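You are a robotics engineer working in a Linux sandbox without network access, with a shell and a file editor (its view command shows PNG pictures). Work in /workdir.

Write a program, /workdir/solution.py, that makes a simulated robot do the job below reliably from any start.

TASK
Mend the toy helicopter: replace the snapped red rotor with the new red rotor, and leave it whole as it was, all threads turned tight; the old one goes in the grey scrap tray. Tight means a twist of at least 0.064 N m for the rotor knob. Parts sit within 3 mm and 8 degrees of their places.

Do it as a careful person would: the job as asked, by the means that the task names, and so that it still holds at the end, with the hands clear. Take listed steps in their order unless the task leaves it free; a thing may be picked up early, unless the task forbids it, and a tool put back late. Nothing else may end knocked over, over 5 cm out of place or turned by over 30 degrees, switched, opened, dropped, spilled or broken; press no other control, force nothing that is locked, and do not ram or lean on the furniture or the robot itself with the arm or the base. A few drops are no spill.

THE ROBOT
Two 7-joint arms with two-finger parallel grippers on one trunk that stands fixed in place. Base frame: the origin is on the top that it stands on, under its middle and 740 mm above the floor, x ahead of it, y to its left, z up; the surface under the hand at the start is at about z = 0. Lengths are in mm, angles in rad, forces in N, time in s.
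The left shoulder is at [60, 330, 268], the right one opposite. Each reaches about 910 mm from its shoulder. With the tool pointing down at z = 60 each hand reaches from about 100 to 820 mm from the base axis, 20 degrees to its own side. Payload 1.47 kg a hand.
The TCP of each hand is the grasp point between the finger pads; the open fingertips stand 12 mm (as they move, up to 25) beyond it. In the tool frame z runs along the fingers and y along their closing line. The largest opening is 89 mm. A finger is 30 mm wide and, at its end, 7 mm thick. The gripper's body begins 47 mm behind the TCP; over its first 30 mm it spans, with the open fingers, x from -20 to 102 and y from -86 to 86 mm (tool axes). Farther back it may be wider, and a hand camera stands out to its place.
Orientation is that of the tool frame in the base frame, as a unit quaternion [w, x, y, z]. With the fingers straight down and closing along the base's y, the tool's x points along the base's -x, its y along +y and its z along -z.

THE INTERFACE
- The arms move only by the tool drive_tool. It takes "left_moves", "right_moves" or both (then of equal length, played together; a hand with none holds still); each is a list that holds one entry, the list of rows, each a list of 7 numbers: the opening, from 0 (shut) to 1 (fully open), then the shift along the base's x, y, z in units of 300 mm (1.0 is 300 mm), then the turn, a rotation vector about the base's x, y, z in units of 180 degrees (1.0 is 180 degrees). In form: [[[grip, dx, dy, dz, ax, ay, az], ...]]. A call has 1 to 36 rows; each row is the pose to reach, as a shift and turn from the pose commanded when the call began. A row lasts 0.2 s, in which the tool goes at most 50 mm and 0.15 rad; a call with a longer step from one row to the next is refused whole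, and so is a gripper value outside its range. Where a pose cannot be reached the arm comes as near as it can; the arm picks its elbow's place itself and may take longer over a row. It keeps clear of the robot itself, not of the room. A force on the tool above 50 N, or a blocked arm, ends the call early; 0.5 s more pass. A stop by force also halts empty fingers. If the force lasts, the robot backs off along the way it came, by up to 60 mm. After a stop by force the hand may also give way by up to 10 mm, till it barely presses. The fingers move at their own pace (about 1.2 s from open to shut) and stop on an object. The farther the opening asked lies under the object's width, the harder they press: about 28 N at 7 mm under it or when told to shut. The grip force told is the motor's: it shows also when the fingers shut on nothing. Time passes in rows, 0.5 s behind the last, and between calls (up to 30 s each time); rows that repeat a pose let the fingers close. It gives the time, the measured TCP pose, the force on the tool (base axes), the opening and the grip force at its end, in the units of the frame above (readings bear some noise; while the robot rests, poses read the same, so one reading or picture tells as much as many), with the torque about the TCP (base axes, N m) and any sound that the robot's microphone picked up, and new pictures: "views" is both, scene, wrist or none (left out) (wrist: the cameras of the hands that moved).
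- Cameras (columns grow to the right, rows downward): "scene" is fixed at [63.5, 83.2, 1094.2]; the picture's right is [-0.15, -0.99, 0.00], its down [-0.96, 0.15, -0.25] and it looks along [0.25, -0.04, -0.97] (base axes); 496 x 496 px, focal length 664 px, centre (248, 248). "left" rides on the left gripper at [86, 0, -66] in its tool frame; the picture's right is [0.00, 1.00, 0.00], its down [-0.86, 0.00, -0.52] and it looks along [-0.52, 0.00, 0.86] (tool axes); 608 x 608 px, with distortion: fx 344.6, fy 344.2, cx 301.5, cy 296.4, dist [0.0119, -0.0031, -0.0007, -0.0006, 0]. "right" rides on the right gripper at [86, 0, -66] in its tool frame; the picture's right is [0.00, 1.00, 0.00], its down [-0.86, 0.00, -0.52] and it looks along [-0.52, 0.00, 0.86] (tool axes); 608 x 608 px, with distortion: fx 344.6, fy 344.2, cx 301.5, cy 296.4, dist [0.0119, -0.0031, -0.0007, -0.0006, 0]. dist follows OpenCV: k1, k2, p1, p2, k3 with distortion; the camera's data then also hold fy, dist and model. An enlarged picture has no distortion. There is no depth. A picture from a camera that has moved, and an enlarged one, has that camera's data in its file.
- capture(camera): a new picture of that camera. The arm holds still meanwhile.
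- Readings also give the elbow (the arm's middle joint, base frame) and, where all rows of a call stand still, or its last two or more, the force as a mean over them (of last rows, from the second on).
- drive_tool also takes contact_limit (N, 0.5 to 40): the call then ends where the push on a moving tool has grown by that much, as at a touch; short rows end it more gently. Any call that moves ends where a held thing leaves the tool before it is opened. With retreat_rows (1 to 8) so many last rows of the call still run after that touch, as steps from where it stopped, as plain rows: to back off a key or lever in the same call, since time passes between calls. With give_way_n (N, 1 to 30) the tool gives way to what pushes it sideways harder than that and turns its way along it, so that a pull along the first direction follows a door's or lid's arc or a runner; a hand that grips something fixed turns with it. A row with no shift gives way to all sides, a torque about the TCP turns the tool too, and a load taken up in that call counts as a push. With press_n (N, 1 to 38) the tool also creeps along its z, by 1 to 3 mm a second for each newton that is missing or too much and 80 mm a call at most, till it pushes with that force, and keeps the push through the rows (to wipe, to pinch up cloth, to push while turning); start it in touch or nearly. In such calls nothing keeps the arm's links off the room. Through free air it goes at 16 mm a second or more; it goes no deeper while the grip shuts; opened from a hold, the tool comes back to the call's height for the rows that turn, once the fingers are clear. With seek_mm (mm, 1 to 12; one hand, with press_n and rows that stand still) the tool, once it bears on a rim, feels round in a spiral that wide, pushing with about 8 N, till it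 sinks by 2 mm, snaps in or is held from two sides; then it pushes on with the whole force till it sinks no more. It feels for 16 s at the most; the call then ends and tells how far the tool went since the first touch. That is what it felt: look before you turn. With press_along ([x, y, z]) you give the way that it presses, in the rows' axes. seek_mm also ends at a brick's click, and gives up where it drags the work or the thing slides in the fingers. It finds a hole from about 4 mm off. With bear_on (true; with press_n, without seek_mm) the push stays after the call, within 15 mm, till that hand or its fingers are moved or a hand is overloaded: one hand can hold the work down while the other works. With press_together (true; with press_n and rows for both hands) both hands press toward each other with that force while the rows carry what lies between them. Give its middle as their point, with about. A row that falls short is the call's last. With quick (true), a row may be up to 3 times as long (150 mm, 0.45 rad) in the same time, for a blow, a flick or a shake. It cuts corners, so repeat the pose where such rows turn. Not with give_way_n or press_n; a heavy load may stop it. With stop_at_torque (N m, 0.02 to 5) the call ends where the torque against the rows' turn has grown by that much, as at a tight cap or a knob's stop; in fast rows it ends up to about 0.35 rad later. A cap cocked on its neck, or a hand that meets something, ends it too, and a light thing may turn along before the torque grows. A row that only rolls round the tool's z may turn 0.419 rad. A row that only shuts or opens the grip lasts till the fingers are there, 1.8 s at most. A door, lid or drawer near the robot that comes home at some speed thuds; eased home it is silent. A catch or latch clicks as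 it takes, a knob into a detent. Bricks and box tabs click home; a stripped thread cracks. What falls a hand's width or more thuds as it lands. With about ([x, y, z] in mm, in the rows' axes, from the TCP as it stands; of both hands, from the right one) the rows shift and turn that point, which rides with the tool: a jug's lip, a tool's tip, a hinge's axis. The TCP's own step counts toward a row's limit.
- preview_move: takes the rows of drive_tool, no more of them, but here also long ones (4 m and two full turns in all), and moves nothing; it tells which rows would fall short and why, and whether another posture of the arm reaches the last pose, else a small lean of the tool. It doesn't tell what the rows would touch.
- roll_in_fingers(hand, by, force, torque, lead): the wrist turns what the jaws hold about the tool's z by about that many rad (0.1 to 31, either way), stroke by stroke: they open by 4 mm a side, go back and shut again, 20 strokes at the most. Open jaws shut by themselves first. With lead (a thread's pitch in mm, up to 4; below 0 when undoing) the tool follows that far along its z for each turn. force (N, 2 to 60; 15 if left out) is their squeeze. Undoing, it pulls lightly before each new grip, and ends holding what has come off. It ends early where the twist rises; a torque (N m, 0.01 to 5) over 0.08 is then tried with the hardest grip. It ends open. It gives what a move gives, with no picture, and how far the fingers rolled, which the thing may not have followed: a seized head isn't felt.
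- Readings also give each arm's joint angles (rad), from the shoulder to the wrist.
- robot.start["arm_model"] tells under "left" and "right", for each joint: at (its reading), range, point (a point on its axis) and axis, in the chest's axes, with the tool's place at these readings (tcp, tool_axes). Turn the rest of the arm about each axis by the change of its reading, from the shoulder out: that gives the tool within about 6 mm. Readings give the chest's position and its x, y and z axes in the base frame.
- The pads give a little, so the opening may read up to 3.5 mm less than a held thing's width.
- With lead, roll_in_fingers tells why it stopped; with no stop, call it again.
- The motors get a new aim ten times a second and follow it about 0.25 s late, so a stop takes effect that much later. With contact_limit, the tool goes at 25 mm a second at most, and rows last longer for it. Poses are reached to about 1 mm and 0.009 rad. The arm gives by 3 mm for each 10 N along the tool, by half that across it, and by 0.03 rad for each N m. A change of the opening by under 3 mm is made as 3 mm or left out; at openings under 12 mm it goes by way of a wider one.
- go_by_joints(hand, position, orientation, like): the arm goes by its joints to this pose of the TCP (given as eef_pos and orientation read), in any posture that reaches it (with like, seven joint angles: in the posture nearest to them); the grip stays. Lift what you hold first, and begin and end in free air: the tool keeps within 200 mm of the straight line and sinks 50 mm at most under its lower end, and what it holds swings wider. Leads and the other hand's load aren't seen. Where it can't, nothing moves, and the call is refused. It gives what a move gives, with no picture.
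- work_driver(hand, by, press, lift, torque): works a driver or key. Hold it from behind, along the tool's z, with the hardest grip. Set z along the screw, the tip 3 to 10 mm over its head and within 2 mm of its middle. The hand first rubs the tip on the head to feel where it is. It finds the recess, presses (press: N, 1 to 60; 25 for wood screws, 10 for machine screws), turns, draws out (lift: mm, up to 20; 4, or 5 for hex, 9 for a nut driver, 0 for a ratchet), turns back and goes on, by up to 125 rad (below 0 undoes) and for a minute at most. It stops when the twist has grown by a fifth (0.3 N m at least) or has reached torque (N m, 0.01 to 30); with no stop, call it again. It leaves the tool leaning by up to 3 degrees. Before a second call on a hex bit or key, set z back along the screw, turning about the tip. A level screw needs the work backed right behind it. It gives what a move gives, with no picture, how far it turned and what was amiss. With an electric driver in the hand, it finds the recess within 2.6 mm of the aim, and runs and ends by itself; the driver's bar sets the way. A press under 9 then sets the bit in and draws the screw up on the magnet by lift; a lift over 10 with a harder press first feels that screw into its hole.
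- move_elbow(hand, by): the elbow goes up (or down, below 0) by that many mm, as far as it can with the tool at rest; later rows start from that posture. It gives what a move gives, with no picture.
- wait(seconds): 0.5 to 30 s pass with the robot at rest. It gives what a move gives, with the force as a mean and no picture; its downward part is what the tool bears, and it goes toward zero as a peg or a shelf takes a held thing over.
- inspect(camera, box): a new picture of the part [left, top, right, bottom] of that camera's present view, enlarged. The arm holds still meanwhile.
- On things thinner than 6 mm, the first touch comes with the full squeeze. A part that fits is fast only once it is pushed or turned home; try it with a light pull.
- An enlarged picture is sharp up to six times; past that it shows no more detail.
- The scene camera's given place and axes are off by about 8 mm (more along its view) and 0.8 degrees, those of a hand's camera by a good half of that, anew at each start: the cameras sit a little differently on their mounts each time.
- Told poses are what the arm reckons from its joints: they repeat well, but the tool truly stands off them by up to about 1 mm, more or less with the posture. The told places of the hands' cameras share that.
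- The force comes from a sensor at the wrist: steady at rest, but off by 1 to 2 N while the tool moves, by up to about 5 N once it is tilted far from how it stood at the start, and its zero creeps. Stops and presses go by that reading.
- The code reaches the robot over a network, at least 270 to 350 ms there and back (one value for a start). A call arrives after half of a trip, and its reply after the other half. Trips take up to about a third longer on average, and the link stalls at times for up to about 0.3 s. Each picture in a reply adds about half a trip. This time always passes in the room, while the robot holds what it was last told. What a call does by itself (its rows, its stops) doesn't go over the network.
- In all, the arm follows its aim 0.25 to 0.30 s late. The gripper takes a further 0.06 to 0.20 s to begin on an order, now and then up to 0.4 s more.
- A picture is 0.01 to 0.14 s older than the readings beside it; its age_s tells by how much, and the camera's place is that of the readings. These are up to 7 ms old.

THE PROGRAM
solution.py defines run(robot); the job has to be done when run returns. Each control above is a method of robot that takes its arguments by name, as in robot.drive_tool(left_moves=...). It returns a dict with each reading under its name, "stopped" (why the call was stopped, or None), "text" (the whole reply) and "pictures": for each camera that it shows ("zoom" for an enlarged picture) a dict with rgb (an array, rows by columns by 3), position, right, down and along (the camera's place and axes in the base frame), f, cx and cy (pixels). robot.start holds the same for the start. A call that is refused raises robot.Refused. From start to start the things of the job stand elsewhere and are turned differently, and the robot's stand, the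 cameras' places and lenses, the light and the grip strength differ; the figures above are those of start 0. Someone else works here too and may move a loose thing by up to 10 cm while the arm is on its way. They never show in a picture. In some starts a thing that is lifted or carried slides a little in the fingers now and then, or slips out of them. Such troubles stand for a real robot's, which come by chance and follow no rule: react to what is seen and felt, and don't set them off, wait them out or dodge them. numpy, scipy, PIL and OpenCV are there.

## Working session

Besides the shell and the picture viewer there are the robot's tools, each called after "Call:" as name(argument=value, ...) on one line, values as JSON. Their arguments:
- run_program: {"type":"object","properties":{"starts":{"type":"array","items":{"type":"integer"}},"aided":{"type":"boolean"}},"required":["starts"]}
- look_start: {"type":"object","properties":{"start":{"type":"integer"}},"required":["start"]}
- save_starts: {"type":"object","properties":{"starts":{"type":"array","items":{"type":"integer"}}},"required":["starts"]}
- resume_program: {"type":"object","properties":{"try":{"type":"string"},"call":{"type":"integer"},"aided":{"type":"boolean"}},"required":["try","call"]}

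Start 0 reads:
time: 0.0
left_eef_pos: [426.6, 178.5, 285.2]
left_orientation: [-0.001, 0.0, 1.0, 0.0]
left_ft_force: [0.0, 0.0, 0.0]
left_ft_torque: [0.0, 0.0, 0.0]
left_grip_width: 88.8
left_gripper_force: 0.1
left_joint angles: [0.682, -0.284, -0.257, 2.159, -0.075, 1.262, -2.683]
left_elbow: [43.1, 361.0, 564.0]
right_eef_pos: [435.7, -240.0, 336.4]
right_orientation: [0.0, 0.0, 1.0, 0.0]
right_ft_force: [0.0, 0.0, 0.0]
right_ft_torque: [0.0, 0.0, 0.0]
right_grip_width: 88.8
right_gripper_force: 0.0
right_joint angles: [1.607, -0.73, -0.955, 2.007, -0.576, 1.606, -2.367]
right_elbow: [108.7, -501.1, 507.1]
chest position: [0.0, -0.1, 268.0]
chest axes: [[1.0, -0.0004, 0.0], [0.0004, 1.0, 0.0], [0.0, 0.0, 1.0]]
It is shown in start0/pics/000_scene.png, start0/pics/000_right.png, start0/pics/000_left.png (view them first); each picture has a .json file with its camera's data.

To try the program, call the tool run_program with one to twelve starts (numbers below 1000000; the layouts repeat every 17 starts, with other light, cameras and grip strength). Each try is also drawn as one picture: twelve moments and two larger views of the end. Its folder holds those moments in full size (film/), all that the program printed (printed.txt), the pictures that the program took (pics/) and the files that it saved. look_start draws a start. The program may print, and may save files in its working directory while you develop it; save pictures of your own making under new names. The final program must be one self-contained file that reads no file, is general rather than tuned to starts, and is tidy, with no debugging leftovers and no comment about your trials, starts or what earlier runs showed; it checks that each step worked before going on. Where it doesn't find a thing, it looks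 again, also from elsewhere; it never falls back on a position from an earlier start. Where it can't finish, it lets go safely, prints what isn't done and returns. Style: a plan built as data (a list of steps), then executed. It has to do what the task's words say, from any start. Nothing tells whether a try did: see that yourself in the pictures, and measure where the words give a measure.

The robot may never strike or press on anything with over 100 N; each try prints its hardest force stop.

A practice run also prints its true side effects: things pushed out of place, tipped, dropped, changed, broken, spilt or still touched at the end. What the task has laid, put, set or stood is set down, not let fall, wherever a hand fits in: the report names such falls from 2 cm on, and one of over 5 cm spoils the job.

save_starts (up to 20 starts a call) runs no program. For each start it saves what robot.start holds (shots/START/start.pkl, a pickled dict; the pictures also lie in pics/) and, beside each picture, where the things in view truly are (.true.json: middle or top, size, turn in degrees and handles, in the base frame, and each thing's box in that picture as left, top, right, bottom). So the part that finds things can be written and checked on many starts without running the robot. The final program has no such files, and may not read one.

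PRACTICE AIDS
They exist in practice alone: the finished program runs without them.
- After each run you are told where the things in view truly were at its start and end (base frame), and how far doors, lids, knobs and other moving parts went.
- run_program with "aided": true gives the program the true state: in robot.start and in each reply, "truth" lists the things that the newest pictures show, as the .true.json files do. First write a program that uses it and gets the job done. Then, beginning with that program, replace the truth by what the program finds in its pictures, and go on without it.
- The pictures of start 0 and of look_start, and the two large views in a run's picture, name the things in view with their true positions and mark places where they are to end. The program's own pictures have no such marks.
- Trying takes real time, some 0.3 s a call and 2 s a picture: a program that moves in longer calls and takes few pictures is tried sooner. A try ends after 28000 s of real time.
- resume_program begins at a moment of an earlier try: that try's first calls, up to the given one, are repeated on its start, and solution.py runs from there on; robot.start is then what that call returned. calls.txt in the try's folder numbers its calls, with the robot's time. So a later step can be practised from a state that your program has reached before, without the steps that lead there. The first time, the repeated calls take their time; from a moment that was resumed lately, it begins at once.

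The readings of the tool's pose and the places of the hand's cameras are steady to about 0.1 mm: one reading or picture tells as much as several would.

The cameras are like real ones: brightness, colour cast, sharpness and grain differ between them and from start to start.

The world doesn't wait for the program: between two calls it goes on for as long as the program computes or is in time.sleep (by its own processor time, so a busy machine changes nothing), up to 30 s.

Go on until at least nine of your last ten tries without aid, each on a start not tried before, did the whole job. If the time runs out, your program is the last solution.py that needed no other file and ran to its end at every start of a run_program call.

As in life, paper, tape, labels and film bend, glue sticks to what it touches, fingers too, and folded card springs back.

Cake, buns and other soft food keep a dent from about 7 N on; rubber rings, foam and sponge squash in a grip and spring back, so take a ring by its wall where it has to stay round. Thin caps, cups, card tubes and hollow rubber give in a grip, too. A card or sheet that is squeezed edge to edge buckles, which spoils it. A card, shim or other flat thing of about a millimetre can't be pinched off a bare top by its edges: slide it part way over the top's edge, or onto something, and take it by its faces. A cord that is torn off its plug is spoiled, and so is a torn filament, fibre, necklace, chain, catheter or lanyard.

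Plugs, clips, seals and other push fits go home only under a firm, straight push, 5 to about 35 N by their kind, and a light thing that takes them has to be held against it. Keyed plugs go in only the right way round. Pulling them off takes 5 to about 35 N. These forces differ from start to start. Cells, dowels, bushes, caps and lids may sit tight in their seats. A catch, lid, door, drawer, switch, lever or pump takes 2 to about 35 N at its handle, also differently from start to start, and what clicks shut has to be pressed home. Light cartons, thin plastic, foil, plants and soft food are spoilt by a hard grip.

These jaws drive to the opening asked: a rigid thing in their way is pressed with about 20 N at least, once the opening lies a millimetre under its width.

```bash
cd /workdir; ls -laR . | head -50; for f in start0/pics/*.json; do echo $f; cat $f; echo; done; nproc; python3 --version
```

```text
.:
total 16
drwxr-xr-x  4 agent agent 4096 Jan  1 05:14 .
drwxr-xr-x 22 root  root  4096 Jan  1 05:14 ..
drwxr-xr-x  2 agent agent 4096 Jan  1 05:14 pics
drwxr-xr-x  3 agent agent 4096 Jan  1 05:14 start0

./pics:
total 8
drwxr-xr-x 2 agent agent 4096 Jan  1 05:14 .
drwxr-xr-x 4 agent agent 4096 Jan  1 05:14 ..

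./start0:
total 12
drwxr-xr-x 3 agent agent 4096 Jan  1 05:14 .
drwxr-xr-x 4 agent agent 4096 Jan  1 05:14 ..
drwxr-xr-x 2 agent agent 4096 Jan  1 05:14 pics

./start0/pics:
total 1184
drwxr-xr-x 2 agent agent   4096 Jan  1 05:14 .
drwxr-xr-x 3 agent agent   4096 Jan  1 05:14 ..
-rw-r--r-- 1 agent agent    272 Jan  1  1970 000_left.json
-rw-r--r-- 1 agent agent 388045 Jan  1  1970 000_left.png
-rw-r--r-- 1 agent agent    273 Jan  1  1970 000_right.json
-rw-r--r-- 1 agent agent 495622 Jan  1  1970 000_right.png
-rw-r--r-- 1 agent agent    193 Jan  1  1970 000_scene.json
-rw-r--r-- 1 agent agent 302618 Jan  1  1970 000_scene.png
start0/pics/000_left.json
{"position": [340.2, 178.7, 352.1], "right": [0.0002, 1.0, 0.0022], "down": [0.8569, -0.0013, 0.5155], "along": [0.5155, 0.0018, -0.8569], "f": 344.6, "cx": 301.5, "cy": 296.4, "fy": 344.2, "dist": [0.0119, -0.0031, -0.0007, -0.0006, 0], "model": "radial", "age_s": 0.029}
start0/pics/000_right.json
{"position": [350.4, -239.8, 402.1], "right": [0.0012, 1.0, 0.0012], "down": [0.8563, -0.0017, 0.5164], "along": [0.5164, 0.0004, -0.8563], "f": 344.6, "cx": 301.5, "cy": 296.4, "fy": 344.2, "dist": [0.0119, -0.0031, -0.0007, -0.0006, 0], "model": "radial", "age_s": 0.036}
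start0/pics/000_scene.json
{"position": [63.5, 83.2, 1094.2], "right": [-0.1528, -0.9883, 0.0], "down": [-0.9572, 0.148, -0.2486], "along": [0.2457, -0.038, -0.9686], "f": 664.1, "cx": 248.0, "cy": 248.0, "age_s": 0.125}
2
Python 3.13.15
```

View /workdir/start0/pics/000_scene.png

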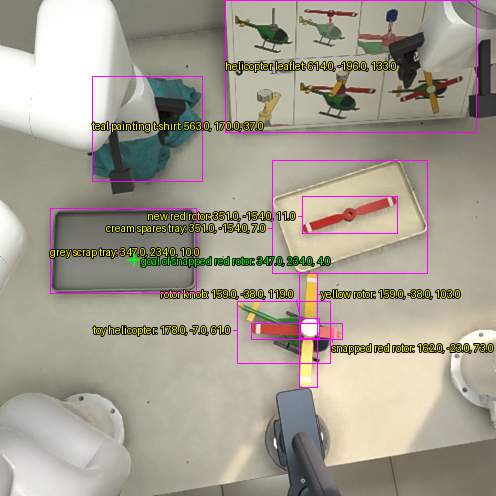

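View /workdir/start0/pics/000_right.png

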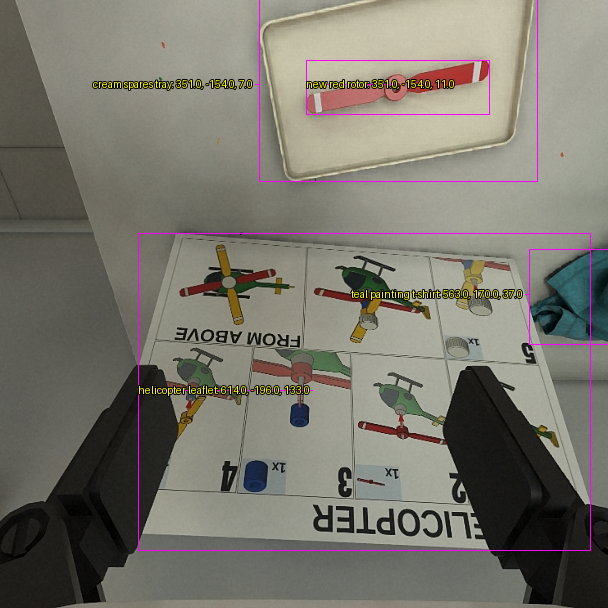

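View /workdir/start0/pics/000_left.png

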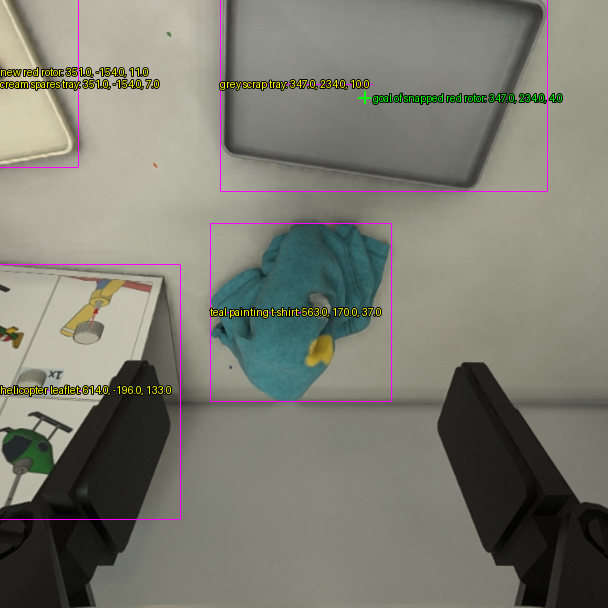

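Call:
save_starts(starts=[0,1,2,3,4,5,6,7,8,9,10,11,12,13,14,15,16])

```text
shots/0: start.pkl, pics/000_scene.true.json, pics/000_right.true.json, pics/000_left.true.json
shots/1: start.pkl, pics/000_scene.true.json, pics/000_right.true.json, pics/000_left.true.json
shots/2: start.pkl, pics/000_scene.true.json, pics/000_right.true.json, pics/000_left.true.json
shots/3: start.pkl, pics/000_scene.true.json, pics/000_right.true.json, pics/000_left.true.json
shots/4: start.pkl, pics/000_scene.true.json, pics/000_right.true.json, pics/000_left.true.json
shots/5: start.pkl, pics/000_scene.true.json, pics/000_right.true.json, pics/000_left.true.json
shots/6: start.pkl, pics/000_scene.true.json, pics/000_right.true.json, pics/000_left.true.json
shots/7: start.pkl, pics/000_scene.true.json, pics/000_right.true.json, pics/000_left.true.json
shots/8: start.pkl, pics/000_scene.true.json, pics/000_right.true.json, pics/000_left.true.json
shots/9: start.pkl, pics/000_scene.true.json, pics/000_right.true.json, pics/000_left.true.json
shots/10: start.pkl, pics/000_scene.true.json, pics/000_right.true.json, pics/000_left.true.json
shots/11: start.pkl, pics/000_scene.true.json, pics/000_right.true.json, pics/000_left.true.json
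shots/12: start.pkl, pics/000_scene.true.json, pics/000_right.true.json, pics/000_left.true.json
shots/13: start.pkl, pics/000_scene.true.json, pics/000_right.true.json, pics/000_left.true.json
shots/14: start.pkl, pics/000_scene.true.json, pics/000_right.true.json, pics/000_left.true.json
shots/15: start.pkl, pics/000_scene.true.json, pics/000_right.true.json, pics/000_left.true.json
shots/16: start.pkl, pics/000_scene.true.json, pics/000_right.true.json, pics/000_left.true.json
```

Call:
look_start(start=1)

```text
time: 0.0
left_eef_pos: [446.1, 490.2, 327.8]
left_orientation: [0.0, 0.001, 1.0, -0.001]
left_ft_force: [0.0, 0.0, 0.0]
left_ft_torque: [0.0, 0.0, 0.0]
left_grip_width: 88.8
left_gripper_force: 0.0
left_joint angles: [-0.895, -0.232, 0.443, 1.972, 0.103, 1.382, 2.658]
left_elbow: [64.0, 299.0, 563.9]
right_eef_pos: [462.2, 19.5, 359.0]
right_orientation: [0.0, 0.0, 1.0, 0.0]
right_ft_force: [0.0, 0.0, 0.0]
right_ft_torque: [0.0, 0.0, 0.0]
right_grip_width: 88.8
right_gripper_force: 0.0
right_joint angles: [0.572, 0.209, 0.169, 1.408, -0.035, 1.527, -2.402]
right_elbow: [149.0, -262.0, 544.0]
chest position: [0.0, -0.0, 268.0]
chest axes: [[1.0, -0.0004, 0.0], [0.0004, 1.0, 0.0], [0.0, 0.0, 1.0]]
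head pan, tilt: [0.353, 1.079]
pictures: runs/002_start1/pics/000_scene.png, runs/002_start1/pics/000_right.png, runs/002_start1/pics/000_left.png
```

```bash
cd /workdir; ls shots/0 shots/0/pics; cat shots/0/pics/000_scene.true.json; echo; python3 -c "
import pickle
d=pickle.load(open('shots/0/start.pkl','rb'))
for k,v in d.items():
    if k=='pictures':
        for c,p in v.items(): print(c,{a:(b if a!='rgb' else b.shape) for a,b in p.items()})
    else: print(k,v)
"
python3 -c "
from PIL import Image
W=Image.new('RGB',(496*4,496*3))
for i in range(12):
    W.paste(Image.open(f'shots/{i}/pics/000_scene.png'),(496*(i%4),496*(i//4)))
W.save('pics/all_a.png')
W=Image.new('RGB',(496*3,496*2))
for i in range(12,17):
    j=i-12
    W.paste(Image.open(f'shots/{i}/pics/000_scene.png'),(496*(j%3),496*(j//3)))
W.save('pics/all_b.png')
"
```

```text
shots/0:
pics
start.pkl

shots/0/pics:
000_left.json
000_left.png
000_left.true.json
000_right.json
000_right.png
000_right.true.json
000_scene.json
000_scene.png
000_scene.true.json
{"time_s": 0.0, "things": [{"name": "toy helicopter", "centre": [178.0, -7.0, 61.0], "size": [162.0, 60.0, 121.0], "yaw": -122.0, "tilt": 0, "foot_top_z": [0.0, 121.0], "box": [237, 301, 330, 363]}, {"name": "new red rotor", "centre": [351.0, -154.0, 11.0], "size": [172.0, 21.0, 14.0], "yaw": -81.0, "tilt": 0, "foot_top_z": [4.0, 18.0], "box": [302, 196, 397, 233]}, {"name": "yellow rotor", "centre": [159.0, -38.0, 103.0], "size": [172.0, 21.0, 14.0], "yaw": -14.0, "tilt": 0, "foot_top_z": [96.0, 110.0], "box": [299, 273, 317, 387]}, {"name": "rotor knob", "centre": [159.0, -38.0, 119.0], "size": [28.0, 28.0, 15.0], "yaw": -122.0, "tilt": 0, "foot_top_z": [111.0, 126.0], "box": [300, 318, 319, 338]}, {"name": "snapped red rotor", "centre": [162.0, -23.0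, 73.0], "size": [141.0, 21.0, 14.0], "yaw": -102.0, "tilt": 0, "foot_top_z": [66.0, 80.0], "box": [251, 323, 342, 339]}, {"name": "heli tray left", "top": [347.0, 234.0, 4.0], "size": [234.0, 134.0], "yaw": -98.0}, {"name": "teal painting t-shirt", "centre": [563.0, 170.0, 37.0], "corners": [[616.0, 65.0, 6.0], [608.0, 256.0, 4.0], [492.0, 275.0, 5.0], [484.0, 149.0, 8.0]], "top_z": 124.0, "own_corners": [[483.0, 171.0, 2.0], [557.0, 182.0, 1.0], [612.0, 77.0, 1.0], [509.0, 253.0, 1.0]], "lies_open": 0.19, "neck": [647.0, 157.0, 5.0], "box": [92, 76, 202, 181]}, {"name": "grey scrap tray", "centre": [347.0, 234.0, 10.0], "size": [240.0, 140.0, 20.0], "yaw": -98.0, "tilt": 0, "foot_top_z": [0.0, 20.0], "box": [50, 208, 196, 293]}, {"name": "helicopter leaflet", "centre": [614.0, -196.0, 133.0], "size": [420.0, 193.0, 265.0], "yaw": -95.0, "tilt": 0, "foot_top_z": [0.0, 265.0], "box": [225, 0, 476, 132]}, {"name": "cream spares tray", "centre": [351.0, -154.0, 7.0], "size": [240.0, 140.0, 14.0], "yaw": -81.0, "tilt": 0, "foot_top_z": [0.0, 14.0], "box": [272, 160, 427, 273]}]}
stopped None
text time: 0.0
left_eef_pos: [426.6, 178.5, 285.2]
left_orientation: [-0.001, 0.0, 1.0, 0.0]
left_ft_force: [0.0, 0.0, 0.0]
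left_ft_torque: [0.0, 0.0, 0.0]
left_grip_width: 88.8
left_gripper_force: 0.1
left_joint angles: [0.682, -0.284, -0.257, 2.159, -0.075, 1.262, -2.683]
left_elbow: [43.1, 361.0, 564.0]
right_eef_pos: [435.7, -240.0, 336.4]
right_orientation: [0.0, 0.0, 1.0, 0.0]
right_ft_force: [0.0, 0.0, 0.0]
right_ft_torque: [0.0, 0.0, 0.0]
right_grip_width: 88.8
right_gripper_force: 0.0
right_joint angles: [1.607, -0.73, -0.955, 2.007, -0.576, 1.606, -2.367]
right_elbow: [108.7, -501.1, 507.1]
chest position: [0.0, -0.1, 268.0]
chest axes: [[1.0, -0.0004, 0.0], [0.0004, 1.0, 0.0], [0.0, 0.0, 1.0]]
time 0.0
left_eef_pos [426.6, 178.5, 285.2]
left_orientation [-0.001, 0.0, 1.0, 0.0]
left_ft_force [0.0, 0.0, 0.0]
left_ft_torque [0.0, 0.0, 0.0]
left_grip_width 88.8
left_gripper_force 0.1
left_joint angles [0.682, -0.284, -0.257, 2.159, -0.075, 1.262, -2.683]
left_elbow [43.1, 361.0, 564.0]
right_eef_pos [435.7, -240.0, 336.4]
right_orientation [0.0, 0.0, 1.0, 0.0]
right_ft_force [0.0, 0.0, 0.0]
right_ft_torque [0.0, 0.0, 0.0]
right_grip_width 88.8
right_gripper_force 0.0
right_joint angles [1.607, -0.73, -0.955, 2.007, -0.576, 1.606, -2.367]
right_elbow [108.7, -501.1, 507.1]
chest position [0.0, -0.1, 268.0]
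chest axes [[1.0, -0.0004, 0.0], [0.0004, 1.0, 0.0], [0.0, 0.0, 1.0]]
scene {'position': array([  63.5,   83.2, 1094.2]), 'right': array([-0.1528, -0.9883,  0.    ]), 'down': array([-0.9572,  0.148 , -0.2486]), 'along': array([ 0.2457, -0.038 , -0.9686]), 'f': 664.1, 'cx': 248.0, 'cy': 248.0, 'age_s': 0.125, 'rgb': (496, 496, 3)}
right {'position': array([ 350.4, -239.8,  402.1]), 'right': array([0.0012, 1.    , 0.0012]), 'down': array([ 0.8563, -0.0017,  0.5164]), 'along': array([ 5.164e-01,  4.000e-04, -8.563e-01]), 'f': 344.6, 'cx': 301.5, 'cy': 296.4, 'fy': 344.2, 'dist': array([ 0.0119, -0.0031, -0.0007, -0.0006,  0.    ]), 'model': 'radial', 'age_s': 0.036, 'rgb': (608, 608, 3)}
left {'position': array([340.2, 178.7, 352.1]), 'right': array([2.0e-04, 1.0e+00, 2.2e-03]), 'down': array([ 0.8569, -0.0013,  0.5155]), 'along': array([ 0.5155,  0.0018, -0.8569]), 'f': 344.6, 'cx': 301.5, 'cy': 296.4, 'fy': 344.2, 'dist': array([ 0.0119, -0.0031, -0.0007, -0.0006,  0.    ]), 'model': 'radial', 'age_s': 0.029, 'rgb': (608, 608, 3)}
arm_model {'left': {'at': [0.68207, -0.28397, -0.25744, 2.1581, -0.07505, 1.261, -2.68292], 'range': [[-3.05433, 3.05433], [-2.02458, 2.05949], [-3.05433, 3.05433], [-0.05236, 3.15905], [-3.05433, 3.05433], [-1.65806, 3.10669], [-3.05433, 3.05433]], 'point': [[60.0, 330.0, 0.0], [60.0, 330.0, 0.0], [-3.7, 381.7, 281.3], [42.5, 361.4, 295.5], [358.8, 212.1, 264.1], [358.8, 212.1, 264.1], [426.9, 178.6, 167.0]], 'axis': [[0.0, 0.0, -1.0], [0.6304, 0.7763, 0.0], [0.2174, -0.1766, -0.96], [0.42, 0.9047, -0.0713], [-0.8539, 0.4205, 0.3065], [0.4418, 0.8971, 0.0001], [0.0015, -0.0008, 1.0]], 'slides': [False, False, False, False, False, False, False], 'tcp': [426.6, 178.7, 17.2], 'tool_axes': [[-1.0, -0.001, 0.0015], [-0.001, 1.0, 0.0008], [-0.0015, 0.0008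, -1.0]]}, 'right': {'at': [1.60815, -0.72955, -0.95435, 2.00748, -0.57509, 1.60535, -2.36597], 'range': [[-3.05433, 3.05433], [-2.02458, 2.05949], [-3.05433, 3.05433], [-0.05236, 3.15905], [-3.05433, 3.05433], [-1.65806, 3.10669], [-3.05433, 3.05433]], 'point': [[60.0, -330.0, 0.0], [60.0, -330.0, 0.0], [67.3, -525.2, 218.4], [109.3, -501.0, 238.7], [381.6, -293.0, 315.3], [381.6, -293.0, 315.3], [435.9, -239.8, 218.2]], 'axis': [[0.0, 0.0, 1.0], [-0.9993, -0.0374, 0.0], [0.0249, -0.6661, 0.7454], [-0.6005, 0.5862, 0.5439], [0.7137, 0.6997, 0.0339], [-0.7001, 0.7141, 0.0003], [-0.0006, -0.0002, -1.0]], 'slides': [False, False, False, False, False, False, False], 'tcp': [435.8, -239.8, 68.4], 'tool_axes': [[-1.0, 0.0002, 0.0006], [0.0002, 1.0, -0.0002], [-0.0006, -0.0002, -1.0]]}}
```

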